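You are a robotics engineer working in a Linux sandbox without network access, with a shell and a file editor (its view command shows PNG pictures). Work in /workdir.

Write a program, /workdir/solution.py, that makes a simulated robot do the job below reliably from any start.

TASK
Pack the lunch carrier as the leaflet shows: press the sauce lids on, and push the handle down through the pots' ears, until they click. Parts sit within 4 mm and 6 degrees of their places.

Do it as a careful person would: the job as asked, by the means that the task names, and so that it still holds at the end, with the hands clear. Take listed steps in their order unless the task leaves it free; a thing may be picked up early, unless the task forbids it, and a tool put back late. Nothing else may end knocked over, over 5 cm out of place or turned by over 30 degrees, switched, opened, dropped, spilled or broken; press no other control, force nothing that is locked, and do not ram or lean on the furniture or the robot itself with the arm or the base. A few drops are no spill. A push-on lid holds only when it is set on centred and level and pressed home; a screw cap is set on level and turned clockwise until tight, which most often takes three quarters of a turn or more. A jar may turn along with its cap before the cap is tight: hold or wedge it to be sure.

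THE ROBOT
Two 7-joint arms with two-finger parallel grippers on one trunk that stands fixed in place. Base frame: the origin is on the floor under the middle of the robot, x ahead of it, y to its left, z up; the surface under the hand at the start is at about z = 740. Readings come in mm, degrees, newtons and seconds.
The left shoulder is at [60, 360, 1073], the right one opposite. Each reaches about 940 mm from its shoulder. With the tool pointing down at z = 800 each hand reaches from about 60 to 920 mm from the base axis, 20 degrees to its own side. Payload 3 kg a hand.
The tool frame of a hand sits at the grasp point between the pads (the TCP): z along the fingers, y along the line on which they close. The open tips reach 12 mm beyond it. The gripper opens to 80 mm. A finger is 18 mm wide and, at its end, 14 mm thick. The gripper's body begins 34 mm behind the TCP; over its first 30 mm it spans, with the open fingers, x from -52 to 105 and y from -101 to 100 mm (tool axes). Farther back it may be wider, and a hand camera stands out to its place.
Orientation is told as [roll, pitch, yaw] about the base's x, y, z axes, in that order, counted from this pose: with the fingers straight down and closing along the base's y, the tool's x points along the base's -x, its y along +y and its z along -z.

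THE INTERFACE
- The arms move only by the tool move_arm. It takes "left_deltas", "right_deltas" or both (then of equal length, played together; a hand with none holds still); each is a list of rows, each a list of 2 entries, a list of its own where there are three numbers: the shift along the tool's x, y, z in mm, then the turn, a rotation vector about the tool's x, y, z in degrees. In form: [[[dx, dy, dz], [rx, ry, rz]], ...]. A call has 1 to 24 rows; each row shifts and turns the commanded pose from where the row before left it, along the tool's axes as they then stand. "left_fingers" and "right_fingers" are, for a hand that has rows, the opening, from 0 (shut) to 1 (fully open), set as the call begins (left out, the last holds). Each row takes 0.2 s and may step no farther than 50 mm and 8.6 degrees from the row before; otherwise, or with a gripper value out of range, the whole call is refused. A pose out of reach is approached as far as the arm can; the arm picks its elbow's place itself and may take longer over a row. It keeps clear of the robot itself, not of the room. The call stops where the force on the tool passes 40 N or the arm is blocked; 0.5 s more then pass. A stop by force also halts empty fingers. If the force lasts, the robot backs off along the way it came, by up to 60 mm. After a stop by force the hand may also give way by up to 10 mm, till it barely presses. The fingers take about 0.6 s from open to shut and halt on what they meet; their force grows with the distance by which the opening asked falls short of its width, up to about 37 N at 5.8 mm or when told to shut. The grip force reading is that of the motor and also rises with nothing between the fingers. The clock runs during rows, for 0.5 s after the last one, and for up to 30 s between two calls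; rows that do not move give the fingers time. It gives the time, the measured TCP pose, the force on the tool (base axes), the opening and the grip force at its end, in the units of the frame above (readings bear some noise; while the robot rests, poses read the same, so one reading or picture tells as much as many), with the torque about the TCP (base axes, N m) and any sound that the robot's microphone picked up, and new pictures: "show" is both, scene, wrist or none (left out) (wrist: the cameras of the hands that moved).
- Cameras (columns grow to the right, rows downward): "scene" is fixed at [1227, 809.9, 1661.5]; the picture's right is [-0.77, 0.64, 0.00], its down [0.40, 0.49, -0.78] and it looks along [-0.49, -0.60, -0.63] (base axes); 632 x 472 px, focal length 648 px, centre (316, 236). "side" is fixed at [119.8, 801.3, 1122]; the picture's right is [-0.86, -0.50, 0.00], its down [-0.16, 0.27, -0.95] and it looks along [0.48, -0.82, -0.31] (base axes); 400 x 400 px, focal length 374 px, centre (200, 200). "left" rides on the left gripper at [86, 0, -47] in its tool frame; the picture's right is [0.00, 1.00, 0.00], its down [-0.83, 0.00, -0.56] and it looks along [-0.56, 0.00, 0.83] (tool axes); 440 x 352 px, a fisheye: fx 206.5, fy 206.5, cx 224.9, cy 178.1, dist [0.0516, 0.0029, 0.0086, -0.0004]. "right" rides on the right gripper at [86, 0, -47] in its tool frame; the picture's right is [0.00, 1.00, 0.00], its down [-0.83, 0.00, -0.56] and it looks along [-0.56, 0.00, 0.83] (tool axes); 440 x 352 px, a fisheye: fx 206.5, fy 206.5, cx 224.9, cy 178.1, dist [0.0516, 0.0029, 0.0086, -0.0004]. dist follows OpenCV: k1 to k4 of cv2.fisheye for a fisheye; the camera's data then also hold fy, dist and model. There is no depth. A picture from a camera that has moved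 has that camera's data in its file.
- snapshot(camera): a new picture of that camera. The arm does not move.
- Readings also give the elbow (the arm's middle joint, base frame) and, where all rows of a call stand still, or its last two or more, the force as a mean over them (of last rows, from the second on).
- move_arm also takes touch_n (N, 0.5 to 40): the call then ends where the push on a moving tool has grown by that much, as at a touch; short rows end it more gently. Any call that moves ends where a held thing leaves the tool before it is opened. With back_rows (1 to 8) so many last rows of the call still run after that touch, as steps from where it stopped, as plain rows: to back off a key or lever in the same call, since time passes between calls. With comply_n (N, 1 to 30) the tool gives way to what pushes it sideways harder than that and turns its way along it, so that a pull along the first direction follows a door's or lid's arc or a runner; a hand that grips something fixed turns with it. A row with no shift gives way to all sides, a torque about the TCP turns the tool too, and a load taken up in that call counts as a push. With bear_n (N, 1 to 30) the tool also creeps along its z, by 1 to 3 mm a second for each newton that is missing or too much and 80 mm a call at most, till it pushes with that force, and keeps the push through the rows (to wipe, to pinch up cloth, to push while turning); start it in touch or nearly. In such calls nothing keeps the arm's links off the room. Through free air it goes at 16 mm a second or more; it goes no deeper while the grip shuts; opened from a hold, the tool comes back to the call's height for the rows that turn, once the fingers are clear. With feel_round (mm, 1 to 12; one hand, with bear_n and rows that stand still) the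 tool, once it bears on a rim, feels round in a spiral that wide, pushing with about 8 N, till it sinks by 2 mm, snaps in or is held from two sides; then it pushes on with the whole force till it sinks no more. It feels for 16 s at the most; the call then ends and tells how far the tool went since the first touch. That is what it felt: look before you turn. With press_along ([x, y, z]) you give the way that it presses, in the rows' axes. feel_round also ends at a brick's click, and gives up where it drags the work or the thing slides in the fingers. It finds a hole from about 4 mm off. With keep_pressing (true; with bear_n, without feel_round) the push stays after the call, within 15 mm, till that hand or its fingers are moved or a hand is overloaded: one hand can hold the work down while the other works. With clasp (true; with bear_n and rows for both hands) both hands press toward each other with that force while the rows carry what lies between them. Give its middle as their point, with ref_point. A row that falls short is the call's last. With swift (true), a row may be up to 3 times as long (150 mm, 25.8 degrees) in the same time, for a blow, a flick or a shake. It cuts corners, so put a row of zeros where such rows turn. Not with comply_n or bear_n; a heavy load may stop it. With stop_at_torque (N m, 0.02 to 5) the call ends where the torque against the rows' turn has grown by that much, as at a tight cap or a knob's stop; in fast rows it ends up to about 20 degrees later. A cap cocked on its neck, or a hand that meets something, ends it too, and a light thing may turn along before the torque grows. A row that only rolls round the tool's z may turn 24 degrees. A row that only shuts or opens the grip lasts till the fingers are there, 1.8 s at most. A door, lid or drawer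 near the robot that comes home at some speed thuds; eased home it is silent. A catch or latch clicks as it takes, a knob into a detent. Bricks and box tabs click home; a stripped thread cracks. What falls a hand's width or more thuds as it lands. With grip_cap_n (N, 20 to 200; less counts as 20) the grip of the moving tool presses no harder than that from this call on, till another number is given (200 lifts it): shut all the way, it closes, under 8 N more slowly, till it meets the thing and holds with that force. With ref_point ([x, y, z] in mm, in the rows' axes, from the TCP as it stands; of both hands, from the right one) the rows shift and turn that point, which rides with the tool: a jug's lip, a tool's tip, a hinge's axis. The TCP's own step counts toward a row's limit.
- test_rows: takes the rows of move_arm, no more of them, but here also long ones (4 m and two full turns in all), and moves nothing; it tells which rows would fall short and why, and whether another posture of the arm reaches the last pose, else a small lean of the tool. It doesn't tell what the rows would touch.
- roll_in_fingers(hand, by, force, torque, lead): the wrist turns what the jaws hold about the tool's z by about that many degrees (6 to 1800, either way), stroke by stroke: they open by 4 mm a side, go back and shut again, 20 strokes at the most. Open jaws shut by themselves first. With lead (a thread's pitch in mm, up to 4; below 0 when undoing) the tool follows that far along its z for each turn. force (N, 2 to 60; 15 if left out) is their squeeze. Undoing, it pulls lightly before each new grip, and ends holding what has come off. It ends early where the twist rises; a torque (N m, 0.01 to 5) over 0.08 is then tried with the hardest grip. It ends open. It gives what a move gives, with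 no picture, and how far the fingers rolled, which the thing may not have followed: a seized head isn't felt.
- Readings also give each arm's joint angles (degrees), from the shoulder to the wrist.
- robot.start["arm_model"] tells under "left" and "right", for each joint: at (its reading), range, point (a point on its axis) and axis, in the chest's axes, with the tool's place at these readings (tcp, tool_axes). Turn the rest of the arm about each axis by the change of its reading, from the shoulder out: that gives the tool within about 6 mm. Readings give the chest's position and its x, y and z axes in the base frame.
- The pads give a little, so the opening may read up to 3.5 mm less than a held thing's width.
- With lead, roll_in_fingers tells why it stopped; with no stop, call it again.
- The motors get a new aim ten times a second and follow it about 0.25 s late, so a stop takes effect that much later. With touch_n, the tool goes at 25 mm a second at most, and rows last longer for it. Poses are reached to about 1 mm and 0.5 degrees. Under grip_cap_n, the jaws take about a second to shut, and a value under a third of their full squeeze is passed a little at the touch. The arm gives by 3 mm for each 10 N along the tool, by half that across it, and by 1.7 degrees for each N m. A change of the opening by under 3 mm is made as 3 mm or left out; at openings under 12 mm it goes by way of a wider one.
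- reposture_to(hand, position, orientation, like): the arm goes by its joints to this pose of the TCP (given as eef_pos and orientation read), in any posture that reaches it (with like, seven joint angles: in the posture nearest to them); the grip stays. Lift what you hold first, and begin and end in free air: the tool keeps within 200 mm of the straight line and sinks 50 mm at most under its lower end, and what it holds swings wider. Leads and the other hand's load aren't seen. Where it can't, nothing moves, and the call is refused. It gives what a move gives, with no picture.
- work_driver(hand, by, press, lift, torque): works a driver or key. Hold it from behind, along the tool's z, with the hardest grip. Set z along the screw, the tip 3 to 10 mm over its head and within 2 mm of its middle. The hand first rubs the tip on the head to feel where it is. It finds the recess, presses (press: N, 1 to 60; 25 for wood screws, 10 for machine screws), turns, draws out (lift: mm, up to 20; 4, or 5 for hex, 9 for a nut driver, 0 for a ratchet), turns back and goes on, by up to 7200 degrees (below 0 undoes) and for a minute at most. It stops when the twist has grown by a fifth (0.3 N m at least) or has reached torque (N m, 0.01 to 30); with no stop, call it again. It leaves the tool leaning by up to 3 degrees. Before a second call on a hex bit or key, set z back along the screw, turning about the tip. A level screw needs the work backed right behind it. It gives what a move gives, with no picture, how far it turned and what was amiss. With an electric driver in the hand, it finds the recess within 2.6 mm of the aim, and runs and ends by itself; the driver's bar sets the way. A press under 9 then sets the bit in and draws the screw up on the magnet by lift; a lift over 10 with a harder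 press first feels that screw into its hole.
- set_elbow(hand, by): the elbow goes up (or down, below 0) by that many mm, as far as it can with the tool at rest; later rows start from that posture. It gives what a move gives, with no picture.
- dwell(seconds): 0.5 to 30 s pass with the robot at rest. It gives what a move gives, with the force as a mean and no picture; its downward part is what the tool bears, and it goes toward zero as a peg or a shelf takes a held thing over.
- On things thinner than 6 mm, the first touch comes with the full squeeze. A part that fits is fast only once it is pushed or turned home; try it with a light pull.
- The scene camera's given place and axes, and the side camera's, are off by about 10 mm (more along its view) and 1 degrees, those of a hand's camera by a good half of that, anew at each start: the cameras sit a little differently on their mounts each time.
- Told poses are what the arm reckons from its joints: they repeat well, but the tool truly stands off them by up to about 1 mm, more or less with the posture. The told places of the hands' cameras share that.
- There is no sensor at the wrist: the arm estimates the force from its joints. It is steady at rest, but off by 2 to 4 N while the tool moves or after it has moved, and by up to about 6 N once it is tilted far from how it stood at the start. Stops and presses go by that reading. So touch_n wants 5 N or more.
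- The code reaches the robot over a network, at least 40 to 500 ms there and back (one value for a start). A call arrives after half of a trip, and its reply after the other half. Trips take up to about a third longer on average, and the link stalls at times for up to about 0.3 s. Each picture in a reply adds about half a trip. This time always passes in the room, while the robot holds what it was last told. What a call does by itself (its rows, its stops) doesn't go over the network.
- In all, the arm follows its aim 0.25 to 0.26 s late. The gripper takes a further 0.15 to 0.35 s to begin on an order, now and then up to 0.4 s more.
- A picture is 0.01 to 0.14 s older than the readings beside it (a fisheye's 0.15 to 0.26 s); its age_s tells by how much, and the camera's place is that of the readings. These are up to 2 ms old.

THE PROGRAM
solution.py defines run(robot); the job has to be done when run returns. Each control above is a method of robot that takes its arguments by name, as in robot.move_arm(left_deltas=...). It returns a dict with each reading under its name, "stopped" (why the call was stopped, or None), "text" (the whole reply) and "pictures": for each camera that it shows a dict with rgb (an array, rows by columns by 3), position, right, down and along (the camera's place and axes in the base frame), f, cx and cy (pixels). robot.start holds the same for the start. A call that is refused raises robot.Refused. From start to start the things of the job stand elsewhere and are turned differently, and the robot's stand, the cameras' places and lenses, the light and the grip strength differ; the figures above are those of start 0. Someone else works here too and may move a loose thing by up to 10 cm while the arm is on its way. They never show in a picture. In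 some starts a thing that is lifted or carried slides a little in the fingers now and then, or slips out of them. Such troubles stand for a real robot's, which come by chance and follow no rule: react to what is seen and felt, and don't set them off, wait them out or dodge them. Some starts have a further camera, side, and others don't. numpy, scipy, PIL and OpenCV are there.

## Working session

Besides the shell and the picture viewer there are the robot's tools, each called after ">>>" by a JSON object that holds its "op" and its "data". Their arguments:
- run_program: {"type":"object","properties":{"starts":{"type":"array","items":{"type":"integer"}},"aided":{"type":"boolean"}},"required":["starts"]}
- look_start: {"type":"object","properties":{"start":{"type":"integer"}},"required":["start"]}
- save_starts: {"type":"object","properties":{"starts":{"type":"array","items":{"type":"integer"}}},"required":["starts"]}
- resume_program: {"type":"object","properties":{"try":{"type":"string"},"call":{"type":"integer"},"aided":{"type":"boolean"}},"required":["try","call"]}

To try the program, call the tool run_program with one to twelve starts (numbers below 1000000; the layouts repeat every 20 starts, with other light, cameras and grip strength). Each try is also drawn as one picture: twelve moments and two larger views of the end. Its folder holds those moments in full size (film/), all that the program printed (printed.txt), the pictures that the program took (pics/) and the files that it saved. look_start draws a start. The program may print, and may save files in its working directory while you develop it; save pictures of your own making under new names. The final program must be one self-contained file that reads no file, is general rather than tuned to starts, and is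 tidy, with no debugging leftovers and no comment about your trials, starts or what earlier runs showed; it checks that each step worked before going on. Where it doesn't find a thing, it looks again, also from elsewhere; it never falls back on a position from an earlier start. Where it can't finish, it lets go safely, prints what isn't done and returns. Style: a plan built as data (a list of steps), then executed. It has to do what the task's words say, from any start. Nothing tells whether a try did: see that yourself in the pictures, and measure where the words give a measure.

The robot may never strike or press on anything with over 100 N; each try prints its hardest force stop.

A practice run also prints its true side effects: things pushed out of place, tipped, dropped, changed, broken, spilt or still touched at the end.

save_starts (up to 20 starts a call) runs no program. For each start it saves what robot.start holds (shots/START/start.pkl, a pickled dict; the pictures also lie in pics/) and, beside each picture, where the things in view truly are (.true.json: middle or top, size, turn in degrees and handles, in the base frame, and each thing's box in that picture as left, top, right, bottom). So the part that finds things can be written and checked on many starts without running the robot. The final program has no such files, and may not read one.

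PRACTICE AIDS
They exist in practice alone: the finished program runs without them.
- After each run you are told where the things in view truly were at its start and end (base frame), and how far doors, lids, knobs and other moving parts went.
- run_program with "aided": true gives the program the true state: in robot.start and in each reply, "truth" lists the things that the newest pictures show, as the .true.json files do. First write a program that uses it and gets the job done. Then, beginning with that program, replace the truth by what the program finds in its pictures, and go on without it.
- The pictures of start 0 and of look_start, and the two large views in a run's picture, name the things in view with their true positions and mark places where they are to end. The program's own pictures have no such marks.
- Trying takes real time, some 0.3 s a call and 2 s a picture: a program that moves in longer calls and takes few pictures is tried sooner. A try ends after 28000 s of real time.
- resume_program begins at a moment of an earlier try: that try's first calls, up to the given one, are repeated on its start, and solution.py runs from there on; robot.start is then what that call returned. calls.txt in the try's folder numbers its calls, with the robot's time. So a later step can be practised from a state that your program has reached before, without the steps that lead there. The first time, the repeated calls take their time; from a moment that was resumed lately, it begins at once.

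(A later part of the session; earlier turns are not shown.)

```bash
cd /workdir; cat dev/src/60_job.py
```

```text
# ---------------------------------------------------------------- the job

class Unfinished(Exception):
    """The job can't go on."""


@dataclass
class Step:
    """One picture of the leaflet: parts of one kind go to places that count from their holder."""

    words: str
    kind: Kind
    holder: Kind
    places: list
    finish: object          # what is done with a part once it is set on
    clicks: bool = False


@dataclass
class Route:
    """How one hand takes a thing and where it sets it down."""

    cost: float
    hand: Hand
    thing: Thing
    grip: Pose
    start: Pose
    end: Pose
    drop: float


# Each round of looks: the tool's x, its height, its pitch, and the y of each look for each hand.
ROUNDS = [(620, 1010, 15, {"right": (-140, -360, -580), "left": (-20, 180, 380)}),
          (540, 1000, 0, {"right": (-60, -240, -420, -600), "left": (60, 240, 420)}),
          (720, 1000, -5, {"right": (-140, -320, -500, -680), "left": (60, 240, 420)})]
# The sides from which a camera looks at the pots to find its seat: yaw, pitch, roll and distance.
SIDES = [(60, 0, 0, 250), (0, 25, 0, 230), (0, 0, -25, 250), (0, -15, 0, 270), (-70, 0, 0, 250), (-140, 0, 0, 250)]
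# The sideways steps by which the way down is sought for a part that stands on an edge.
ASIDES = [step * heading(way) for step in (2.2, 4) for way in (0, 180, 90, 270)]
# The cost from which a route leaves the fingers too little room, so that a way in two legs is sought.
HARD = 70
EYE, GAZE = vec(86, 0, -47), unit(vec(-0.56, 0, 0.83))


class Job:
    def __init__(self, robot):
        self.link = Link(robot)
        self.hands = [Hand(self.link, "right"), Hand(self.link, "left")]
        self.scene = None
        self.rolls_left = 10    # after so many turnings the potatoes are packed as they lie

    # ---- getting about

    def clear_of_all(self, hand, poses, gap=None):
        points = np.array([pose @ hand.points(gap) for pose in poses])
        return not self.scene or crowding(points, self.scene.blocks(hand.load)).max() < 0.3

    def travel(self, hand, end, gap=None):
        """Moves a hand to a pose, rising on the way no more than it must; the other hand parks first."""
        for other in self.hands:
            if other is not hand and end is not hand.parking and apart(other.pose.place, other.parking.place) > 30:
                self.travel(other, other.parking)
        start = hand.pose
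        for z in np.arange(min(start.place[2], end.place[2]), 1200, 15):
            up, over = (pose.at_height(max(z, pose.place[2])) for pose in (start, end))
            if self.clear_of_all(hand, hand.between(up, over, np.linspace(0, 1, 16)), gap):
                break
        hand.go(*[pose for pose, low in ((up, start), (over, end)) if pose.place[2] > low.place[2]], end, gap=gap)

    def look_from(self, hand, pose, gap=None):
        self.travel(hand, pose, gap)
        return hand.look()

    def look_down(self, place):
        """A view from straight over a place in the carrier, by the hand that gets there most easily."""
        eye = vec(*place[:2], self.scene.top.pose.place[2] + 200)
        poses = [Pose(eye - axes @ EYE, axes) for axes in (attitude(yaw, 18) for yaw in range(0, 360, 15))]
        return self.look_from(*min(itertools.product(self.hands, poses), key=lambda choice: Hand.effort(*choice)))

    # ---- finding things

    def look_round(self, hand, x, z, pitch, ys):
        return [self.look_from(hand, Pose((x, y, z), attitude(0, pitch)), 80) for y in ys[hand.name]]

    def study_camera(self, hand):
        """Finds the seat and colour balance of a hand's camera; gives the views that it took."""
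        for looks in ROUNDS:
            views = self.look_round(hand, *looks)
            hand.lens.balance(views)
            pots = rough_pots(views)
            if not pots:
                continue
            middle = np.mean([pose.place for pose in pots], 0) + 48 * UP
            for yaw, pitch, roll, distance in SIDES:
                axes = attitude(yaw * hand.side, pitch, roll * hand.side)
                hand.move(Pose(middle - axes @ (EYE + distance * GAZE), axes))
                views.append(hand.look())
            if calibrate(hand.lens, views):
                return views
        raise Unfinished(f"the {hand.name} hand's camera can't make out the pots")

    def begin(self):
        chart = Chart([view for hand in self.hands for view in self.study_camera(hand)])
        board = next(chart.spots(BOARD_PATCH), None)
        beyond = (spot for spot in chart.spots(LEAFLET_PATCH, TABLE) if board and spot.place[0] > board.place[0])
        leaflet = next(beyond, None)
        if not leaflet:
            raise Unfinished("the board or the leaflet is not to be seen")
        self.scene = Scene(board, leaflet)
        self.scene.notice(chart)
        if not self.scene.all(BLUE_POT):
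            self.survey(BLUE_POT)
        self.scene.all(BLUE_POT)[0].packed = self.scene.all(BLUE_POT)[0].done = True

    def survey(self, wanted, least_rounds=1):
        """Looks over the table and the carrier anew, from ever other places, till all parts of a kind are found."""
        scene, views = self.scene, []
        for rounds, looks in enumerate(ROUNDS, 1):
            scene.things = [t for t in scene.things if t.done or not t.packed]
            views += [view for hand in self.hands for view in self.look_round(hand, *looks)]
            if wanted in CONTENTS:
                scene.follow_carrier(views)
            seen, above = scene.notice(Chart(views)), []
            scene.things = [t for t in scene.things if t.packed or t in seen or t.kind is not wanted]
            missing = wanted.count - len(scene.all(wanted))
            if missing and wanted is not BLUE_POT:
                above = [self.look_down(scene.top.pose @ vec(x, 0, 0)) for x in (45, -45)]
                scene.things += itertools.islice(scene.strays(wanted, above), missing)
            found = wanted is BLUE_POT or scene.follow_carrier(views + above)
            if found and len(scene.all(wanted)) == wanted.count and rounds >= least_rounds:
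                return
        if all(thing.done for thing in scene.all(wanted)):
            raise Unfinished(f"a {wanted.name} is missing")
        if not found:
            raise Unfinished("the carrier is not to be seen")

    # ---- choosing how to move a thing

    def costs(self, thing, tools, gap):
        """For each hand: how hard it is to hold a thing with each of these tool poses."""
        points = gripper(gap)
        crowded = crowding(np.array([tool @ points for tool in tools]), self.scene.blocks(thing))
        return {hand: crowded + [cost < np.inf and hand.trouble(tool) for cost, tool in zip(crowded, tools)]
                for hand in self.hands}

    def options(self, thing, pose, gap, grip):
        """For each hand: the cost of the best turning of a part at a pose, and that turning."""
        poses = thing.kind.turnings(pose)
        costs = self.costs(thing, [pose @ grip for pose in poses], gap)
        return {hand: (costs[hand].min(), poses[costs[hand].argmin()]) for hand in self.hands}

    def has_room(self, thing, tool, gap):
        return crowding(np.array([tool @ gripper(gap)]), self.scene.blocks(thing))[0] < np.inf

    def route(self, things, goal, drop, grips=None):
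        """The easiest way to bring one of the things to a goal with one grip; its cost is infinite if there is none."""
        routes = []
        for grip in grips or things[0].kind.grips:
            puts = self.options(things[0], goal.shifted(drop * UP), things[0].kind.width + 5, grip)
            for thing in things:
                for hand, (cost, start) in self.options(thing, thing.pose, thing.opening, grip).items():
                    cost += puts[hand][0] + apart(hand.pose.place, start.place) / 100
                    routes.append(Route(cost, hand, thing, grip, start, puts[hand][1].shifted(-drop * UP), drop))
        return min(routes, key=lambda route: route.cost)

    def relay(self, things, goal, limit):
        """A route to a free place from where one of the things gets to its goal, both for less than `limit`."""
        for thing in things:
            places = sorted(self.scene.free_places(thing), key=lambda pose: max(
                apart(pose.place, hand.shoulder) for hand in self.hands))
            for place in places[:60:4]:
                route = self.route([thing], place, 0)
                if route.cost < limit and self.route([Thing(thing.kind, place)], goal, thing.kind.drop).cost < limit:
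                    return route
        return None

    def rolling_route(self, potato):
        """A route to a roomy place that brings a potato's top as far up as one grip can."""
        start, routes = Pose(potato.pose.place), []
        axes = np.array([grip.axes for grip in ROLLING_GRIPS])
        tilts = np.degrees(np.arccos(np.clip(potato.top @ axes @ axes[:, 2].T, -1, 1)))
        picks = self.costs(potato, [start @ grip for grip in ROLLING_GRIPS], potato.opening)
        places = self.scene.free_places(potato)
        for place in places[::len(places) // 24 + 1]:
            puts = self.costs(potato, [place @ grip for grip in ROLLING_GRIPS], potato.kind.width + 5)
            for hand in self.hands:
                cramped = np.minimum(puts[hand], 40).mean()
                costs = tilts + picks[hand][:, None] + puts[hand] + cramped
                pick, put = (ROLLING_GRIPS[k] for k in np.unravel_index(costs.argmin(), costs.shape))
                routes.append(Route(costs.min(), hand, potato, pick, start, place @ put @ pick.inverse, 0))
        return min(routes, key=lambda route: route.cost)

    # ---- taking and setting down

    def close_in(self, route):
        """Looks twice on the way down to a thing; gives the tool's pose to grip it, or None if it lies otherwise."""
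        hand, thing, kind = route.hand, route.thing, route.thing.kind
        views = [self.look_from(hand, (route.start @ route.grip).shifted(130 * UP), thing.opening)]
        self.scene.notice(Chart(views, thing.pose.place, (140, 140)), clarity=0.65)
        start = kind.aligned(thing.pose, route.start)
        if apart(start.place, route.start.place) > 12:
            return None
        if measure(kind, start, views, kind.play)[1] < SURE:
            raise Mishap(f"the {kind.name} is not where it was seen")
        views.append(self.look_from(hand, hand.backed(40, start @ route.grip)))
        free, agreed = measure(kind, start, views, kind.play)
        spot = upright(start @ (kind.patch.height * UP), bearing(start.axis))
        resting, agreed_resting = self.scene.examine(kind, spot, views)
        if max(agreed, agreed_resting) < SURE:
            raise Mishap(f"the {kind.name} can't be made out from near")
        thing.pose = kind.aligned(free if agreed > agreed_resting + 0.15 else resting, start)
        if kind is POTATO and not thing.rolled:
            thing.top = potato_top(thing.pose, views)
            if thing.rolled:
                return None
        tool = thing.pose @ route.grip
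        return tool if self.has_room(thing, tool, hand.gap) else None

    def reach_in(self, route):
        """Goes over a thing in the carrier, as wide open as there is room for; gives the tool's pose to grip it."""
        thing, tool = route.thing, route.start @ route.grip
        wider = next((more for more in (5, 3) if self.has_room(thing, tool, thing.opening + more + 1.5)), 0)
        self.travel(route.hand, route.hand.backed(45, tool), thing.opening + wider)
        return tool

    def seize(self, route, tool):
        hand, thing = route.hand, route.thing
        if hand.move(hand.backed(20, tool), step=10, touch_n=10) or hand.feel(tool) > 2.5:
            raise Mishap(f"the fingers met something on their way to the {thing.kind.name}")
        held = hand.pose.inverse @ thing.kind.aligned(thing.pose, route.start)
        hand.grasp(thing, held.shifted((0, route.grip.inverse.place[1] - held.place[1], 0)))

    def take(self, route):
        """Grips a thing and lifts it; False if the route has to be planned anew."""
        try:
            tool = self.reach_in(route) if route.thing.packed else self.close_in(route)
            if tool:
                self.seize(route, tool)
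                route.hand.go(route.hand.aim.shifted(25 * UP), step=12)
        except Mishap:
            route.hand.failed_grips.append(route.start @ route.grip)
            raise
        return bool(tool)

    def lookout(self, hand, tool, holder):
        """A pose near `tool`, pointing down, from which the camera sees the carrier past the load."""
        view = hand.view.at(Pose()).behind(hand.load.kind.blocks_at(hand.held))
        lean, yaw, _ = hand.lean_and_twist(tool)
        base = tool if length(lean) < 30 else Pose(tool.place, attitude(yaw))
        outlines = [thing.pose @ thing.kind.outline[0].corners.mean(1) for thing in (self.scene.top, holder)]
        ways = heading(np.arange(0, 360, 45))
        shifts = [z * UP + out * way for z in (60, 100, 150) for out in (0, 50, 100, 150) for way in ways]

        def cost(shift):
            there = view.at(base.shifted(shift))
            unseen = sum(max(0.2, 1 - there.sees(points).mean()) for points in outlines)
            clarity = min(there.clarity(outlines[0]).min(), 0.7)
            return 100 * unseen - 10 * clarity + length(shift) / 15 + hand.strain(there.hand_pose)

        poses = (base.shifted(shift) for shift in sorted(shifts, key=cost))
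        return next((pose for pose in poses if self.clear_of_all(hand, [pose])), base.shifted(200 * UP))

    def lower(self, hand, end, drop=0.0):
        """Brings the load down to a pose, or by `drop` over it; gives how far short it stays."""
        tool = (end @ hand.held.inverse).shifted(-hand.drift(0 if drop else 7))
        above = tool.shifted((20 + drop + 110 * (hand.load.kind is HANDLE and end.tilt < 45)) * UP)
        self.travel(hand, above.shifted(25 * UP))
        hand.go(above, step=15)
        return hand.feel(tool.shifted((drop or -2) * UP), step=4) - (0 if drop else 2)

    def work_down(self, hand, end, drop):
        """Lowers the load, feeling sideways for the way where it stands on an edge."""
        tool, least, offset = end.shifted(drop * UP) @ hand.held.inverse, np.inf, np.zeros(3)
        short = self.lower(hand, end, drop)
        while short > hand.load.kind.slack:
            if short < least - 10:
                least, offsets = short, [offset + end.axes @ aside for aside in ASIDES]
            if not offsets:
                raise Mishap(f"the {hand.load.kind.name} does not go down to its place")
            offset, lifted = offsets.pop(0), hand.aim.shifted(4 * UP)
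            hand.go(lifted, tool.shifted(offset).at_height(lifted.place[2]), step=4)
            short = hand.feel(tool.shifted(offset), step=4)

    def let_go(self, hand, end):
        """Opens the fingers and draws back; the load sinks straight down to the height of `end`."""
        thing, hand.load = hand.load, None
        thing.pose = Pose(hand.pose @ hand.held.place, end.axes).at_height(end.place[2])
        hand.fingers(thing.kind.width + (5 if thing.kind.width > 10 else 11))
        hand.go(hand.backed(45), step=15)

    def set_aside(self, hand, end):
        self.lower(hand, end, min(hand.load.kind.drop, 1.5))
        hand.load.packed = False
        self.let_go(hand, end)

    def put_back(self, hand):
        """Sets the load down on the nearest free place."""
        thing, grip = hand.load, hand.held.inverse
        places = sorted(self.scene.free_places(thing), key=lambda pose: apart(pose.place, thing.pose.place))
        ends = (self.options(thing, place, hand.gap + 11, grip)[hand] for place in places)
        self.set_aside(hand, next((end for cost, end in ends if cost < np.inf), thing.pose))

    def roll(self, thing):
        """Turns a rolled potato toward its underside and leaves it to be looked at anew; tells if there was a way."""
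        route = thing.rolled and self.rolls_left and self.rolling_route(thing)
        if not route or route.cost == np.inf:
            return False
        self.rolls_left -= 1
        try:
            if self.take(route):
                self.set_aside(route.hand, route.end)
                thing.pose = Pose((thing.pose @ CORE).place - CORE.place)
        finally:
            thing.top = UP
        return True

    def set_on(self, route, holder, place):
        """Sets the load on its place, as measured just before; two like measures of it are averaged."""
        hand, kind, end = route.hand, route.thing.kind, route.end
        for _ in range(3):
            before, views = self.scene.top.pose, []
            lookout = self.lookout(hand, end @ hand.held.inverse, holder)
            for pose in (lookout, lookout.shifted(70 * UP)):
                views.append(hand.check_hold(self.look_from(hand, pose)))
                self.scene.shift_carrier(before @ self.scene.top.pose.inverse)
                found = self.scene.follow_carrier(views, turning=len(views) > 1)
                if found and apart(self.scene.top.pose.place, before.place) < 3:
                    self.scene.shift_carrier(Pose((before.place - self.scene.top.pose.place) / 2))
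                    break
            if not found:
                raise Mishap("the carrier is not where it was seen")
            if holder.kind is CUP:
                pose, agreed = fit(CUP.outline, holder.pose, views, (1, 1, 0, 0, 0, 0))
                holder.pose = pose if agreed > SURE else holder.pose
            end = kind.aligned(holder.pose @ place, self.scene.top.pose @ before.inverse @ end)
            if apart(self.scene.top.pose.place, before.place) < 15:
                break
        self.work_down(hand, end, route.drop)
        self.let_go(hand, end)
        route.thing.packed = True

    # ---- checking and pressing

    def align_cameras(self, error):
        """Takes up a part of the gap between where a hand left a thing and where it is then seen."""
        change = -0.3 * np.clip(error, -1.5, 1.5) * (1, 1, 0)
        for hand in self.hands:
            hand.lens.shift += change
        self.scene.shift_carrier(Pose(change))

    def inspect(self, thing, holder, place):
        """Measures a packed thing from straight above; gives by how many mm and degrees it is off its place."""
        kind, view = thing.kind, self.look_down(thing.pose.place)
        if thing is not self.scene.top:
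            self.scene.follow_carrier([view])
        left_at = thing.pose
        thing.pose, agreed = fit(kind.outline + list(kind.crown), left_at, [view], (4, 4, 0, 0, 0, 0))
        if agreed < SURE:
            raise Mishap(f"the {kind.name} is not where it was set")
        if kind.wall:
            thing.pose = fit_yaw(kind.ridges, thing.pose, [view], 10)
        if kind is POTATO:
            thing.top = potato_top(thing.pose, [view])
        self.align_cameras(thing.pose.place - left_at.place)
        goal = holder.pose @ place
        error = goal.inverse @ kind.aligned(thing.pose, goal)
        return length(error.place), abs(error.yaw)

    def nudge(self, route):
        """Grips a thing that lies amiss in the carrier and moves it to its place; a short way it barely lifts it."""
        hand = route.hand
        if length(route.end.place - route.start.place) < 10:
            self.seize(route, self.reach_in(route))
            tool = route.thing.kind.aligned(route.end, route.start) @ hand.held.inverse
            hand.go(hand.aim.shifted(3 * UP), tool.shifted(3 * UP), step=4)
            hand.feel(tool)
        else:
            self.take(route)
            self.lower(hand, route.end, route.drop)
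        self.let_go(hand, route.end)

    def settle(self, thing, holder, place, tolerance=4.0):
        """Sees that a packed thing sits well within its tolerance, and nudges it if not."""
        kind = thing.kind
        for nudges_left in (2, 1, 0):
            off, turned = self.inspect(thing, holder, place)
            if self.roll(thing):
                return
            if not nudges_left or (off < kind.near and turned < 2.5):
                break
            ways = [(kind.drop, kind.grips)] + [(3.5, grips) for grips in kind.shallow]
            routes = (self.route([thing], holder.pose @ place, *way) for way in ways)
            route = next((route for route in routes if route.cost < np.inf), None)
            if not route:
                break
            self.nudge(route)
        if off > tolerance or turned > 6:
            raise Mishap(f"the {kind.name} sits {off:.0f} mm and {turned:.0f} degrees off its place")

    def over(self, thing, grip, gap):
        """Brings the hand that gets there most easily to just over a grip on a packed thing."""
        options = self.options(thing, thing.pose, gap, grip)
        hand = min(self.hands, key=lambda hand: options[hand][0] + apart(hand.pose.place, thing.pose.place) / 20)
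        tool = options[hand][1] @ grip
        self.travel(hand, hand.backed(45, tool), gap)
        hand.go(hand.backed(8, tool), step=15)
        return hand, tool

    def press_lid(self, lid, cup, place):
        """Presses a lid with shut fingers; one that is perched on the rim is rubbed round till it drops on."""
        if not self.link.clicked:
            self.settle(lid, cup, place, tolerance=9)
        hand, _ = self.over(lid, Pose(20 * UP, attitude()), 0)
        hand.press()
        for circle in (2, 3.5):
            if not self.link.clicked:
                middle = Pose(cup.pose.place, hand.aim.axes).at_height(hand.aim.place[2])
                lap = [middle.shifted(circle * way) for way in heading(np.arange(0, 361, 30))]
                hand.move(*lap, middle, step=4, bear_n=8)
                hand.press()
        lid.pose = cup.pose @ place if self.link.clicked else lid.pose
        hand.go(hand.backed(50), step=15)

    def press_handle(self, handle, pot, place):
        """Takes the handle by its bar, which centres it, and presses; where it doesn't catch, again a little aside."""
        handle.pose = pot.pose @ place
        hand, tool = self.over(handle, Pose(3 * UP, attitude()), 40)
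        hand.feel(tool)
        hand.fingers(0, grip_cap_n=200)
        if hand.gap < 8:
            raise Mishap("the fingers missed the handle's bar")
        hand.press()
        for aside in ASIDES:
            if not self.link.clicked:
                hand.move(hand.aim.shifted(6 * UP), tool.shifted(pot.pose.axes @ aside + 6 * UP), step=4)
                hand.press()
        hand.fingers(40)
        hand.go(hand.backed(60), step=15)

    # ---- the steps

    def vacancies(self, step):
        filled = [thing.pose.place for thing in self.scene.all(step.kind) if thing.done]
        return [(holder, place) for holder in self.scene.all(step.holder) for place in step.places
                if all(apart(holder.pose @ place.place, there) > 15 for there in filled)]

    def bring(self, things, holder, place):
        """Brings one of the loose things to a place or, where that is hard, to where it is easier."""
        route = self.route(things, holder.pose @ place, things[0].kind.drop)
        if self.roll(route.thing):
            return
        relay = route.cost > HARD and self.relay(things, holder.pose @ place, 0.7 * route.cost)
        if relay:
            if self.take(relay):
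                self.set_aside(relay.hand, relay.end)
        elif route.cost == np.inf:
            raise Mishap(f"no hand can get at a {route.thing.kind.name}")
        elif self.take(route):
            if route.thing.pose.tilt > route.thing.kind.askew:
                self.put_back(route.hand)
            else:
                self.set_on(route, holder, place)

    def pack_one(self, step):
        """Gets one more part into its place; one that is in the carrier already comes first."""
        things, vacancies = [thing for thing in self.scene.all(step.kind) if not thing.done], self.vacancies(step)
        if not things:
            raise Mishap(f"no loose {step.kind.name} is known")
        if not any(thing.packed for thing in things):
            self.bring(things, *vacancies[0])
        for thing in [thing for thing in things if thing.packed][:1]:
            step.finish(self, thing, *min(vacancies, key=lambda v: apart(v[0].pose @ v[1].place, thing.pose.place)))
            if step.clicks and not self.link.clicked:
                raise Mishap(f"the {step.kind.name} did not click")
            thing.done, self.link.clicked = thing.packed, False

    def free_hands(self):
        """Sets down what a hand still holds and draws both hands back."""
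        for hand in self.hands:
            if hand.load and hand.holds(hand.load.kind):
                hand.go(hand.aim.shifted(30 * UP), step=12)
                self.put_back(hand)
            hand.load = None
            if hand.pose.place[2] < 970:
                hand.fingers(hand.gap + 6)
                hand.move(hand.backed(45), step=15)

    def carry_out(self, step):
        """Packs all parts of a step; the more mishaps in a row, the more thoroughly it looks round before going on."""
        mishaps, tries_left = [], 4 * step.kind.count + 8
        while self.vacancies(step):
            if not tries_left:
                raise Unfinished(mishaps[-1] if mishaps else "it does not stay in its place")
            tries_left -= 1
            try:
                if mishaps:
                    self.free_hands()
                    self.survey(step.kind, len(mishaps))
                self.pack_one(step)
                mishaps = []
            except Mishap as mishap:
                mishaps.append(mishap)
                print(f"{step.words}: {mishap}")

    def finish(self):
        try:
            self.free_hands()
            for hand in self.hands:
                self.travel(hand, hand.parking)
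        except Mishap as mishap:
            print(f"The hands could not be cleared: {mishap}")


QUARTERS = [Pose((x, y, 4.5)) for x in (27, -27) for y in (27, -27)]
HALVES = [Pose((x, 0, 4.5)) for x in (30, -30)]
PLAN = [
    Step("a potato into each quarter of the blue pot", POTATO, BLUE_POT, QUARTERS, Job.settle),
    Step("the yellow pot onto the blue one", YELLOW_POT, BLUE_POT, [Pose(STOREY * UP)], Job.settle),
    Step("a corn slice into each quarter of the yellow pot", CORN, YELLOW_POT, QUARTERS, Job.settle),
    Step("the green pot onto the yellow one", GREEN_POT, BLUE_POT, [Pose(2 * STOREY * UP)], Job.settle),
    Step("a sauce cup into each ring of the green pot", CUP, GREEN_POT, HALVES, Job.settle),
    Step("a lid pressed onto each sauce cup", SAUCE_LID, CUP, [Pose(25 * UP)], Job.press_lid, clicks=True),
    Step("the red lid onto the green pot", RED_LID, BLUE_POT, [Pose(3 * STOREY * UP)], Job.settle),
    Step("the handle pushed through the ears", HANDLE, BLUE_POT, [Pose(196.4 * UP)], Job.press_handle, clicks=True),
]


def run(robot):
    job, left = Job(robot), list(PLAN)
    try:
        job.begin()
        while left:
            job.carry_out(left[0])
            left.pop(0)
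    except (Mishap, Unfinished) as reason:
        print(f"Not done: {'; '.join(step.words for step in left)}. Reason: {reason}.")
    else:
        print("The lunch carrier is packed.")
    job.finish()
```

```bash
cd /workdir; ls runs | tail -15; ls runs/035_start1031; cat runs/035_start1031/printed.txt; ls runs/035_start1031/pics | tail -80 | tr '\n' ' '
```

```text
034_start1112
034_start1114
034_start1116
035_start1012
035_start1013
035_start1014
035_start1015
035_start1016
035_start1017
035_start1018
035_start1019
035_start1021
035_start1026
035_start1029
035_start1031
calls.txt
film
film.png
pics
printed.txt
solution.py
a corn slice into each quarter of the yellow pot: the right hand did not arrive: stopped in row 12 (right hand): the held thing left the tool; the commanded pose is now the measured one
a sauce cup into each ring of the green pot: the right hand did not arrive: stopped in row 8 (right hand): the held thing left the tool; the commanded pose is now the measured one
a sauce cup into each ring of the green pot: the right hand did not arrive: stopped in row 19 (right hand): the held thing left the tool; the commanded pose is now the measured one
Not done: a sauce cup into each ring of the green pot; a lid pressed onto each sauce cup; the red lid onto the green pot; the handle pushed through the ears. Reason: a sauce cup is missing.
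328_right.json 328_right.png 330_right.json 330_right.png 340_right.json 340_right.png 342_right.json 342_right.png 344_right.json 344_right.png 347_left.json 347_left.png 349_left.json 349_left.png 351_left.json 351_left.png 355_right.json 355_right.png 357_right.json 357_right.png 363_right.json 363_right.png 371_right.json 371_right.png 373_right.json 373_right.png 375_right.json 375_right.png 384_right.json 384_right.png 387_right.json 387_right.png 389_right.json 389_right.png 392_left.json 392_left.png 394_left.json 394_left.png 396_left.json 396_left.png 399_right.json 399_right.png 401_right.json 401_right.png 403_right.json 403_right.png 405_right.json 405_right.png 408_right.json 408_right.png 410_right.json 410_right.png 413_left.json 413_left.png 415_left.json 415_left.png 417_left.json 417_left.png 420_right.json 420_right.png 422_right.json 422_right.png 424_right.json 424_right.png 426_right.json 426_right.png 429_right.json 429_right.png 431_right.json 431_right.png 434_left.json 434_left.png 436_left.json 436_left.png 438_left.json 438_left.png 441_right.json 441_right.png 443_right.json 443_right.png 
```

```bash
cd /workdir; cat dev/src/30_things.py dev/src/40_scene.py
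```

```text
# ---------------------------------------------------------------- the carrier's parts

TABLE, BOARD = 740.0, 748.0
SURE = 0.45     # the agreement from which a fitted outline is believed


@dataclass
class Block:
    """A solid under a flat top: a box with rounded corners or, with `wall`, only its wall."""

    top: Pose
    half: tuple = (0.0, 0.0)
    radius: float = 0.0
    wall: float = 0.0
    depth: float = np.inf

    @property
    def points(self):
        ways = heading(np.arange(7.5, 360, 15) if self.radius else np.arange(45, 360, 90))
        rim = np.sign(ways) * (*self.half, 0) + self.radius * ways
        depths = np.linspace(0, self.depth, 2 + int(self.depth // 40))
        return self.top @ np.concatenate([rim - depth * UP for depth in depths])

    def beside(self, points):
        out = np.abs((self.top.inverse @ points)[..., :2]) - self.half
        return length(np.maximum(out, 0)) + np.minimum(out.max(-1), 0) - self.radius

    def distance(self, points):
        beside, above = self.beside(points), (points - self.top.place) @ self.top.axis
        if self.wall:
            beside = np.abs(beside) - self.wall / 2
        return np.maximum(beside, np.maximum(above, -self.depth - above))


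def disc(radius, height, x=0.0, wall=0.0):
    return Block(Pose((x, 0, height)), radius=radius, wall=wall, depth=height)


def box(x, half_x, half_y, height, depth=None):
    return Block(Pose((x, 0, height)), (half_x, half_y), depth=depth or height)


def pinches(height, leans, offset):
    """Leaning tool poses across a round thing, off its middle, that keep clear of a pot's wall."""
    return [Pose((offset * way, 0, height), attitude(0, lean * way)) for lean in leans for way in (1, -1)]


@dataclass
class Patch:
    """An area of one colour by which something is spotted from above."""

    test: object
    height: float = 0.0
    radius: float = 0.0
    half: tuple = (0.0, 0.0)
    yaws: tuple = (0,)


@dataclass(eq=False)
class Kind:
    """How one kind of part looks and is held. Lengths are in its own frame, z up from its underside."""

    name: str
    count: int
    radius: float           # of a circle round all of it
    foot: float             # radius of the face it stands on
    patch: Patch
    outline: list
    blocks: list
    grips: list             # tool poses that hold it
    width: float            # what the fingers read when they hold it
    margin: float = 11.0    # how much wider they open to take it
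    squeeze: float = 20.0
    drop: float = 0.0       # how far over its place it is let go, where the fingers can't go deeper
    shallow: tuple = ()     # lists of ever shallower grips, by which it is moved where it sits that deep
    play: tuple = (4, 4, 4, 6, 6, 0)    # how far its pose may be off from where it is expected
    near: float = 2.5       # how near to its place it is brought
    slack: float = 3.0      # how far it may stay short of its place as it is lowered
    sure: float = SURE      # the agreement from which it is believed where it wasn't expected
    askew: float = np.inf   # the tilt from which it is laid flat and gripped anew before it is set on
    perches: tuple = (4.5, 14, 23, 32)  # how high over the carrier's top part it lies if it has fallen there
    crown: tuple = ()       # further outlines, which show only away from the board
    round: bool = True      # if not, only a half turn leaves it looking the same
    ridges: np.ndarray = None
    wall: object = None     # colour test of its outer wall

    def turnings(self, pose):
        return [pose.turned(degrees) for degrees in range(0, 360, 15 if self.round else 180)]

    def aligned(self, pose, other):
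        """`pose`, turned as near to `other` as leaves the part looking the same."""
        yaw = (pose.inverse @ other).yaw
        return pose.turned(yaw if self.round else yaw - wrap(yaw, 180))

    def blocks_at(self, pose):
        return [replace(block, top=pose @ block.top) for block in self.blocks]


WOOD = tint((-0.27, -0.35), 0.13, 0.22)
GREY = tint((0.0, 0.0), 0.12, 0.14)
TABLE_TOP = tint((0.19, 0.15), 0.1, 0.12)
BOARD_PATCH = Patch(lambda rgb: WOOD(rgb) - TABLE_TOP(rgb), half=(160, 430), yaws=range(-6, 7))
LEAFLET_PATCH = Patch(lambda rgb: GREY(rgb) - TABLE_TOP(rgb), half=(25, 220), yaws=range(-24, 25, 2))

OVER_DIVIDERS = (pinches(31, (7, 14, 25), 5), pinches(32, (14,), 8.5) + pinches(32.5, (7,), 5))

POTATO = Kind(
    "potato", 4, radius=19.5, foot=0, patch=Patch(tint((-0.42, 0.16), 0.22, 0.25), 20, 17),
    outline=[ring(oval(0, 16.2, 19.2, 17.5), 1, like((-0.42, 0.16)), 36)],
    blocks=[disc(19.5, 33)], grips=pinches(24.5, (7, 14, 25), 5), width=37.3, drop=10, shallow=OVER_DIVIDERS,
    play=(4, 4, 4, 0, 0, 0), near=2.2, sure=0.6)

# A potato is flat underneath. Its tan marks show how it lies: longitude, latitude, size and strength of each.
MARKS = vec((261, 79, 6, 0.21), (346, 69, 9, 0.19), (112, 48, 6, 0.23), (233, 42, 7, 0.25), (246, 30, 9, 0.29),
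            (66, 13, 8, 0.40), (198, -9, 9, 0.31), (284, -9, 11, 0.42), (84, -17, 10, 0.42), (238, -18, 7, 0.27),
            (8, -23, 8, 0.39), (101, -32, 7, 0.25), (322, -35, 13, 0.36), (74, -40, 8, 0.36), (353, -41, 8, 0.39),
            (293, -46, 12, 0.28), (145, -54, 7, 0.31), (274, -72, 8, 0.39))
CORE = Pose(16.4 * UP)
ROLLING_GRIPS = [CORE @ Pose(axes=attitude(yaw, lean)) @ Pose(-8 * UP)
                 for yaw in range(0, 360, 15) for lean in (-25, -12, 0, 14, 28, 40)]

CORN = Kind(
    "corn slice", 4, radius=19, foot=18, patch=Patch(tint((-0.11, -0.31), 0.1, 0.2), 20, 17),
    outline=[ring([(18.55, 3), (18.55, 24)], 1, None, 36)], crown=[ring([(18.55, 24.5)], 1, yellowness, 36)],
    blocks=[disc(19, 26)], grips=pinches(27, (7, 14, 25), 5), width=35.6, drop=7.5, shallow=OVER_DIVIDERS, sure=0.55)

CUP = Kind(
    "sauce cup", 2, radius=23, foot=19, patch=Patch(tint((-1.1, -0.2), 0.42, 0.4), 20, 19),
    outline=[ring([(19.9, 1), (23.1, 28.6)], 1, None, 36),
             ring([(21, 23.7), (21.4, 28.4)], -1, redness(0.2, 0.7, -1), 36)],
    blocks=[disc(23, 28)], grips=pinches(30, (5, 10, 20), 4.5), width=44.8)

SAUCE_LID = Kind(
    "sauce lid", 2, radius=25.5, foot=25, patch=Patch(tint((-0.68, -0.75), 0.24, 0.72), 8, 24),
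    outline=[ring([(25.5, 0.7), (25.5, 9.2)], 1, redness(0.2, 0.52), 36)],
    blocks=[disc(25.5, 9)], grips=[Pose(13.6 * UP, attitude())], width=49.4, drop=2.5, near=3, sure=0.55, askew=3)

EARS = np.concatenate(
    [ridge((x * 77.5, -9, 46), (x * 77.5, 9, 46), 10) for x in (1, -1)]
    + [ridge((x * 69, y, 46), (x * 76, y, 46), 5) for x in (1, -1) for y in (11.2, -11.2)])
DIVIDERS = np.concatenate([ridge(10 * way + 22 * UP, 56 * way + 22 * UP, 10) for way in heading(vec(0, 90, 180, 270))])
RINGS = np.array([(24.2 * way + vec(x, 0, 12.5), way) for x in (30, -30) for way in heading(np.arange(0, 360, 18))])
STOREY = 45.0

RED_LID = Kind(
    "red lid", 1, radius=66, foot=62, patch=Patch(tint((-1.05, -0.05), 0.4, 0.25), 8, 60),
    outline=[ring([(61, 10.2)], 1, redness(0.2, 0.8)),
             ring([(11.4, 11.3), (11.7, 31)], 1, redness(0.2, 0.8, -1), 24)],
    blocks=[disc(66, 11), disc(12.5, 31)], grips=[Pose(26 * UP, attitude())], width=23.8, squeeze=200, near=1.8,
    perches=(STOREY, STOREY + 5))


def pot(name, wall, ridges, fittings):
    """A pot, ears along its x. It is held by the middle of one of its wall's 16 flats, which squares it."""
    return Kind(
        name, 1, radius=80, foot=58, patch=Patch(GREY, 44, 62),
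        outline=[ring(oval(64.6, 47.6, 1.6, 2.45), side, darkness) for side in (1, -1)],
        blocks=[disc(64.3, 50, wall=3.6), disc(64, 4.5), box(72, 7, 12.5, 46), box(-72, 7, 12.5, 46), *fittings],
        grips=[Pose(64 * heading(at) + 42 * UP, attitude(at + way))
               for at in np.arange(33.75, 150, 22.5) for way in (90, -90)],
        width=2.2, margin=20, squeeze=200, play=(4, 4, 3, 3, 3, 0), near=1.6, round=False,
        perches=(STOREY, STOREY + 5), ridges=np.concatenate([EARS, ridges]), wall=wall)


QUARTERED = [box(0, 63, 1.5, 22), box(0, 1.5, 63, 22)]
BLUE_POT = pot("blue pot", tint((0.25, 0.5), 0.35, 0.35), DIVIDERS, QUARTERED)
YELLOW_POT = pot("yellow pot", tint((-0.3, -1.3), 0.25, 0.6), DIVIDERS, QUARTERED)
GREEN_POT = pot("green pot", tint((0.5, -0.5), 0.5, 0.45), RINGS, [disc(24.2, 12.5, x, 2.5) for x in (30, -30)])

# The handle's frame sits in the middle of its bar, x along the bar, the legs reaching down its z.
LYING = np.array([[0.0, 0.0, 1.0], [1.0, 0.0, 0.0], [0.0, 1.0, 0.0]])
LEG = [(x, y, 0) for x in (-1.5, 1.5) for y in (-7.8, 7.8)]
HANDLE = Kind(
    "handle", 1, radius=80, foot=0, patch=Patch(black, 8, half=(7, 39), yaws=range(0, 180, 10)),
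    outline=[*bar((72.5, 0, -8), (72.5, 0, -155), LEG, greyness), *bar((-72.5, 0, -8), (-72.5, 0, -155), LEG, greyness),
             *bar((-36, 0, 0), (36, 0, 0), [(0, y, z) for y in (-6.6, 6.6) for z in (-7.6, 7.6)], darkness, 14)],
    blocks=[box(0, 74, 8, 2, 4), box(0, 40, 8, 8, 16), box(72.5, 1.5, 8, 2, 175), box(-72.5, 1.5, 8, 2, 175)],
    grips=[Pose((x, 8.5, -22), LYING.T @ attitude(0, 35)) for x in (72.5, -72.5)],
    width=2.4, margin=19, squeeze=200, play=(3, 4, 4, 4, 1.5, 1.5), slack=12, perches=(64,), round=False)

POTS = (BLUE_POT, YELLOW_POT, GREEN_POT)
TIERS = (*POTS, RED_LID)
CONTENTS = (POTATO, CORN, CUP, SAUCE_LID)
KINDS = (*TIERS, HANDLE, *CONTENTS)


@dataclass(eq=False)
class Thing:
    kind: Kind
    pose: Pose
    packed: bool = False    # it is in or on the carrier
    done: bool = False      # and was found to be in its place
    top = UP                # the way a potato's top points; its pose is always taken as level

    @property
    def blocks(self):
        return self.kind.blocks_at(self.pose)

    @property
    def rolled(self):
        return angle_between(self.top, UP) > 15

    @property
    def opening(self):
        """In a pot there is less room for the fingers."""
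        return self.kind.width + self.kind.margin - 5 * self.packed


# ---------------------------------------------------------------- finding things

class Chart:
    """Several views, laid over each other on level planes round a place."""

    CELL = 3.0

    def __init__(self, views, middle=(660, -150), half=(300, 720)):
        x, y = (np.arange(m - h, m + h, self.CELL) for m, h in zip(middle, half))
        self.grid = np.stack([*np.meshgrid(x, y, indexing="ij"), np.zeros((len(x), len(y)))], -1)
        self.views, self.planes = views, {}
        self.area = Block(Pose((*middle[:2], 0)), half)

    def share(self, test, z):
        """How well each cell at height z passes a colour test; clear views count most."""
        if z not in self.planes:
            points = self.grid + z * UP
            weights = [view.sees(points) * view.clarity(points) ** 4 for view in self.views]
            self.planes[z] = [view.colours(points) for view in self.views], weights / (sum(weights) + 1e-4)
        return sum(test(rgb) * weight for rgb, weight in zip(*self.planes[z])).astype(np.float32)

    def spots(self, patch, floor=BOARD, hidden=()):
        """Level poses at which the chart shows a patch, the likeliest first; none under `hidden`."""
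        share, reach = self.share(patch.test, floor + patch.height), patch.radius + length(vec(*patch.half))
        steps = np.arange(-((reach + 24) // self.CELL), (reach + 24) // self.CELL + 1) * self.CELL
        cells, scores = np.stack(np.broadcast_arrays(steps[:, None], steps, 0.0), -1), []
        for yaw in patch.yaws:
            out = Block(upright((0, 0, 0), yaw), patch.half, patch.radius).beside(cells)
            inside, around = (out > -24) & (out < 0), (out > patch.radius / 6) & (out < 21)
            scores.append(cv2.filter2D(share, -1, inside / inside.sum() - around / around.sum(),
                                       borderType=cv2.BORDER_CONSTANT))
        scores = np.array(scores)
        for block in hidden:
            scores[:, block.distance(self.grid + (floor + 2) * UP) < 0] = 0
        while scores.max() > 0.28:
            k, i, j = np.unravel_index(scores.argmax(), scores.shape)
            scores[:, length(self.grid - self.grid[i, j]) < 1.7 * reach] = 0
            yield upright(self.grid[i, j] + floor * UP, patch.yaws[k])


def clearest(views, place):
    """Those views that show a place best."""
    clear = {view: view.clarity(place) * (1 if view.sees(place, margin=6) else 0.1) for view in views}
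    return [view for view in sorted(clear, key=clear.get)[-4:] if clear[view] >= 0.55 * max(clear.values())]


def in_view(kind, pose, views):
    """The share of a part that at least one of the views shows."""
    points = pose @ np.concatenate([sweep.corners.mean(1) for sweep in kind.outline])
    return np.any([view.sees(points) for view in views], 0).mean()


def measure(kind, guess, views, spread, yaw_within=5):
    """Fits a part to the views; gives its pose and their agreement with it."""
    pose, agreed = fit(kind.outline, guess, views, spread)
    if yaw_within and kind.ridges is not None:
        pose = fit_yaw(kind.ridges, pose, views, yaw_within)
    return pose, agreed


def potato_top(pose, views):
    """The way a potato's top points: straight up, unless its marks match much better another way."""
    ways = globe(137.5 * np.arange(700), np.degrees(np.arcsin(np.linspace(1, -0.999, 700))))
    longitude, latitude, size, strength = MARKS.T
    skins = np.stack([np.exp((ways @ globe(longitude + yaw, latitude).T - 1) / np.radians(size) ** 2) @ strength
                      for yaw in range(0, 360, 5)], 1)
    lies = np.array([swing(UP, way).T for way in ways])
    points, tan, weight = (pose @ CORE).place + ways * (19.2, 19.2, 17) @ lies, 0, 1e-9
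    for view in views:
        facing = (unit(view.camera.place - points) * (ways @ lies)).sum(-1)
        seen = np.clip(facing - 0.35, 0, 0.35) * view.sees(points) / length(view.camera.place - pose.place)
        tan, weight = tan - seen * hue(view.colours(points))[..., 1], weight + seen
    tan, weight = tan / weight, weight / weight.sum(1, keepdims=True)
    tan -= (weight * tan).sum(1, keepdims=True)
    spread = (weight * tan ** 2).sum(1, keepdims=True) * (weight @ skins ** 2 - (weight @ skins) ** 2)
    match = ((weight * tan) @ skins / np.sqrt(spread + 1e-9)).max(1)
    return ways[match.argmax()] if match.max() > max(0.75, match[:4].max() + 0.1) else UP


def wall_share(kind, place, views):
    """How much of a pot's outer wall, where the views face it, has the colour of this kind."""
    outward = heading(np.arange(0, 360, 6))
    points, seen = place + 65 * outward + 22 * UP, [np.zeros(5)]
    for view in views:
        faced = view.sees(points) & ((unit(view.camera.place - points) * outward).sum(-1) > 0.3)
        seen.append(kind.wall(view.colours(points))[faced])
    return np.concatenate(seen).mean()


def rough_pots(views):
    """Where the pots stand, roughly, by a camera whose seat is not yet known."""
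    fits = [fit(BLUE_POT.outline, spot, clearest(views, spot.place), (15, 15, 25, 0, 0, 0), (16, 10, 6, 4))
            for spot in itertools.islice(Chart(views).spots(BLUE_POT.patch), 8)]
    return [pose.at_height(BOARD) for pose, agreed in sorted(fits, key=lambda f: -f[1])[:len(POTS)] if agreed > 0.3]


def calibrate(lens, views):
    """Finds how a camera truly sits on its hand, from the pots' rims seen from many sides."""
    pots = rough_pots(views)
    change = np.zeros(6 + 2 * len(pots))

    def apply(x):
        lens.seat = x[:6]
        for view in views:
            view.reseat()
        return [pose.shifted((*shift, 0)) for pose, shift in zip(pots, x[6:].reshape(-1, 2))]

    def misfits(x):
        return np.concatenate([e.misfit(pose) for group, pose in zip(edges, apply(x)) for e in group])

    if not pots:
        return False
    for reach in (16, 10, 6, 4, 3, 2):
        edges = [[Edges(view, sweep, pose, reach) for view in views for sweep in BLUE_POT.outline]
                 for pose in apply(change)]
        change = solve(misfits, change, np.repeat((10, 1, 20), (3, 3, len(change) - 6)), max(0.5, reach / 5))
    return max(agreement(group, pose) for group, pose in zip(edges, apply(change))) > SURE


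class Scene:
    """What is known of the work place: the board, the leaflet and every part seen so far."""

    def __init__(self, board, leaflet_foot):
        self.board = Block(board, BOARD_PATCH.half)
        self.leaflet = Block(leaflet_foot @ Pose((-25, 0, 0), turn((0, -55, 0))) @ Pose((150, 0, 0)), (160, 230))
        self.things = []

    def all(self, kind):
        return [thing for thing in self.things if thing.kind is kind]

    @property
    def top(self):
        """The pot or lid that is uppermost on the carrier."""
        return max((t for t in self.things if t.packed and t.kind in TIERS), key=lambda t: t.pose.place[2])

    def blocks(self, but=None):
        """All that a hand must keep off; fingertips may come close to the board and the table."""
        ground = [replace(self.board, top=self.board.top.shifted(-3 * UP)), Block(Pose((0, 0, TABLE - 3)), (3e3, 3e3))]
        return [*ground, self.leaflet, *(block for thing in self.things if thing is not but for block in thing.blocks)]

    def rests(self, kind, spot):
        """The ways in which a part may lie at a spot, each with how far its pose may be off."""
        if kind is HANDLE:
            spot = spot.at_height(BOARD + 8)
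            return [(spot.turned(side) @ Pose(axes=LYING), (10, 0, 10, 0, 5, 0)) for side in (0, 180)]
        out, steps = self.board.beside(spot.place), 4 * np.eye(3)
        rests = [(spot.at_height(z), (8, 8, 0.5, 0.3, 0.3, 0))
                 for z, possible in ((BOARD, out < 8), (TABLE, out > kind.foot - 8)) if possible]
        if kind.foot and -20 < out < kind.foot + 8:
            outward = unit(self.board.beside(spot.place + steps) - self.board.beside(spot.place - steps))
            tilt = np.arctan2(BOARD - TABLE, kind.foot + max(out - 0.3 * kind.patch.height, -3))
            place = spot.at_height(TABLE).place + np.sin(tilt) * (kind.foot * UP - kind.patch.height * outward)
            rests.append((Pose(place, turn(np.cross(UP, outward) * np.degrees(tilt))), (8, 8, 2, 6, 6, 0)))
        return rests

    def examine(self, kind, spot, views):
        """The best fit of a part that lies at a spot on the board or the table; a level one is favoured."""
        fits = [measure(kind, guess, views, spread, 90 if kind.wall else 0) for guess, spread in self.rests(kind, spot)]
        return max(fits, key=lambda f: f[1] - 0.04 * (abs(wrap(f[0].tilt, 90)) > 0.5))

    def sightings(self, kind, chart, clarity):
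        """The poses of the loose parts of a kind that a chart shows with some clarity, the surest first."""
        covers = [t for t in self.things if t.kind in TIERS and t.kind is not kind and (t.packed or not kind.wall)]
        hidden = [self.leaflet] + [Block(thing.pose.shifted(50 * UP), radius=66) for thing in covers]
        fits = [self.examine(kind, spot, clearest(chart.views, spot.place))
                for spot in itertools.islice(chart.spots(kind.patch, hidden=hidden), kind.count + 3)
                if not kind.wall or wall_share(kind, spot.place, chart.views) > 0.15
                or any(apart(spot.place, thing.pose.place) < 15 for thing in self.all(kind))]
        poses = []
        for pose, agreed in sorted(fits, key=lambda f: -f[1]):
            new = all(apart(pose.place, other.place) > kind.radius for other in poses)
            real = agreed > kind.sure and self.leaflet.distance(pose.place) > 0
            clear = max(view.clarity(pose.place) for view in chart.views) > clarity
            if new and real and clear and in_view(kind, pose, chart.views) > 0.5:
                poses.append(pose)
        return poses

    def notice(self, chart, clarity=0.2):
        """Brings the loose parts in and near a chart up to date; gives those that it shows."""
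        seen = []
        for kind in KINDS:
            loose = [t for t in self.all(kind) if not t.packed and chart.area.beside(t.pose.place) < 100]
            unknown = kind.count - len(self.all(kind))
            poses = self.sightings(kind, chart, clarity)[:len(loose) + unknown] if loose or unknown else []
            loose += [Thing(kind, Pose()) for _ in range(len(poses) - len(loose))]
            gaps = np.array([[apart(pose.place, thing.pose.place) ** 0.5 for thing in loose] for pose in poses])
            for i, j in zip(*linear_sum_assignment(gaps.reshape(len(poses), len(loose)))):
                loose[j].pose = poses[i]
                seen.append(loose[j])
            self.things += [thing for thing in seen if thing not in self.things]
        return seen

    def strays(self, kind, views):
        """The parts that lie in or on the carrier's top without having been found in their places."""
        top = self.top.pose.place
        done = [Block(thing.pose.shifted(50 * UP), radius=kind.radius) for thing in self.all(kind) if thing.done]
        for spot in Chart(views, top, (120, 120)).spots(kind.patch, top[2] + np.mean(kind.perches), done):
            fits = [fit(kind.outline + list(kind.crown), spot.turned(90).at_height(top[2] + z), views, kind.play)
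                    for z in kind.perches]
            pose, agreed = max(fits, key=lambda f: f[1])
            seated = upright(pose.place, pose.yaw).at_height(top[2] + kind.perches[0])
            if length(pose.place - seated.place) < 2.5 and pose.tilt < 5:
                pose = seated
            if agreed > SURE and apart(pose.place, top) < 60:
                yield Thing(kind, fit_yaw(kind.ridges, pose, views, 90) if kind.wall else pose, packed=True)

    def shift_carrier(self, change):
        for thing in self.things:
            if thing.packed:
                thing.pose = change @ thing.pose

    def follow_carrier(self, views, turning=True):
        """Measures the carrier by its top, looking round if it has moved; tells if it was found."""
        top, floor = self.top, self.top.pose.place[2]
        others = [Block(t.pose.shifted(200 * UP), radius=50) for t in self.things if t.kind.wall and not t.packed]
        spots = Chart(views, top.pose.place, (160, 160)).spots(top.kind.patch, floor, others)
        for guess in itertools.chain([top.pose], itertools.islice(spots, 3)):
            pose, agreed = fit(top.kind.outline, guess, clearest(views, guess.place), (8, 8, 0, 0, 0, 0))
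            if agreed > SURE:
                within, most = (4, 1) if apart(pose.place, top.pose.place) < 3 else (90, 90)
                self.shift_carrier(Pose(pose.at_height(floor).place - top.pose.place))
                pot = top if top.kind.wall else self.all(GREEN_POT)[0]
                level = upright(pot.pose.place, pot.pose.yaw)
                turned = level.inverse @ fit_yaw(pot.kind.ridges if pot is top else EARS, level, views, within)
                self.shift_carrier(level.turned(turning * np.clip(turned.yaw, -most, most)) @ level.inverse)
                return True
        return False

    def free_places(self, thing):
        """Poses on the board at which a part can be set down, with room all round."""
        if thing.kind is HANDLE:
            return [thing.pose]
        xs, ys = (np.arange(-half, half, 25) for half in vec(*self.board.half) - max(thing.kind.foot, 25) - 15)
        places = self.board.top @ vec(*itertools.product(xs, ys, [0]))
        room = np.min([block.distance(places + 4 * UP) for block in self.blocks(thing)[2:]], 0) - thing.kind.radius
        return [Pose(place) for place in places[room > min(45, room.max() - 10)]]
```

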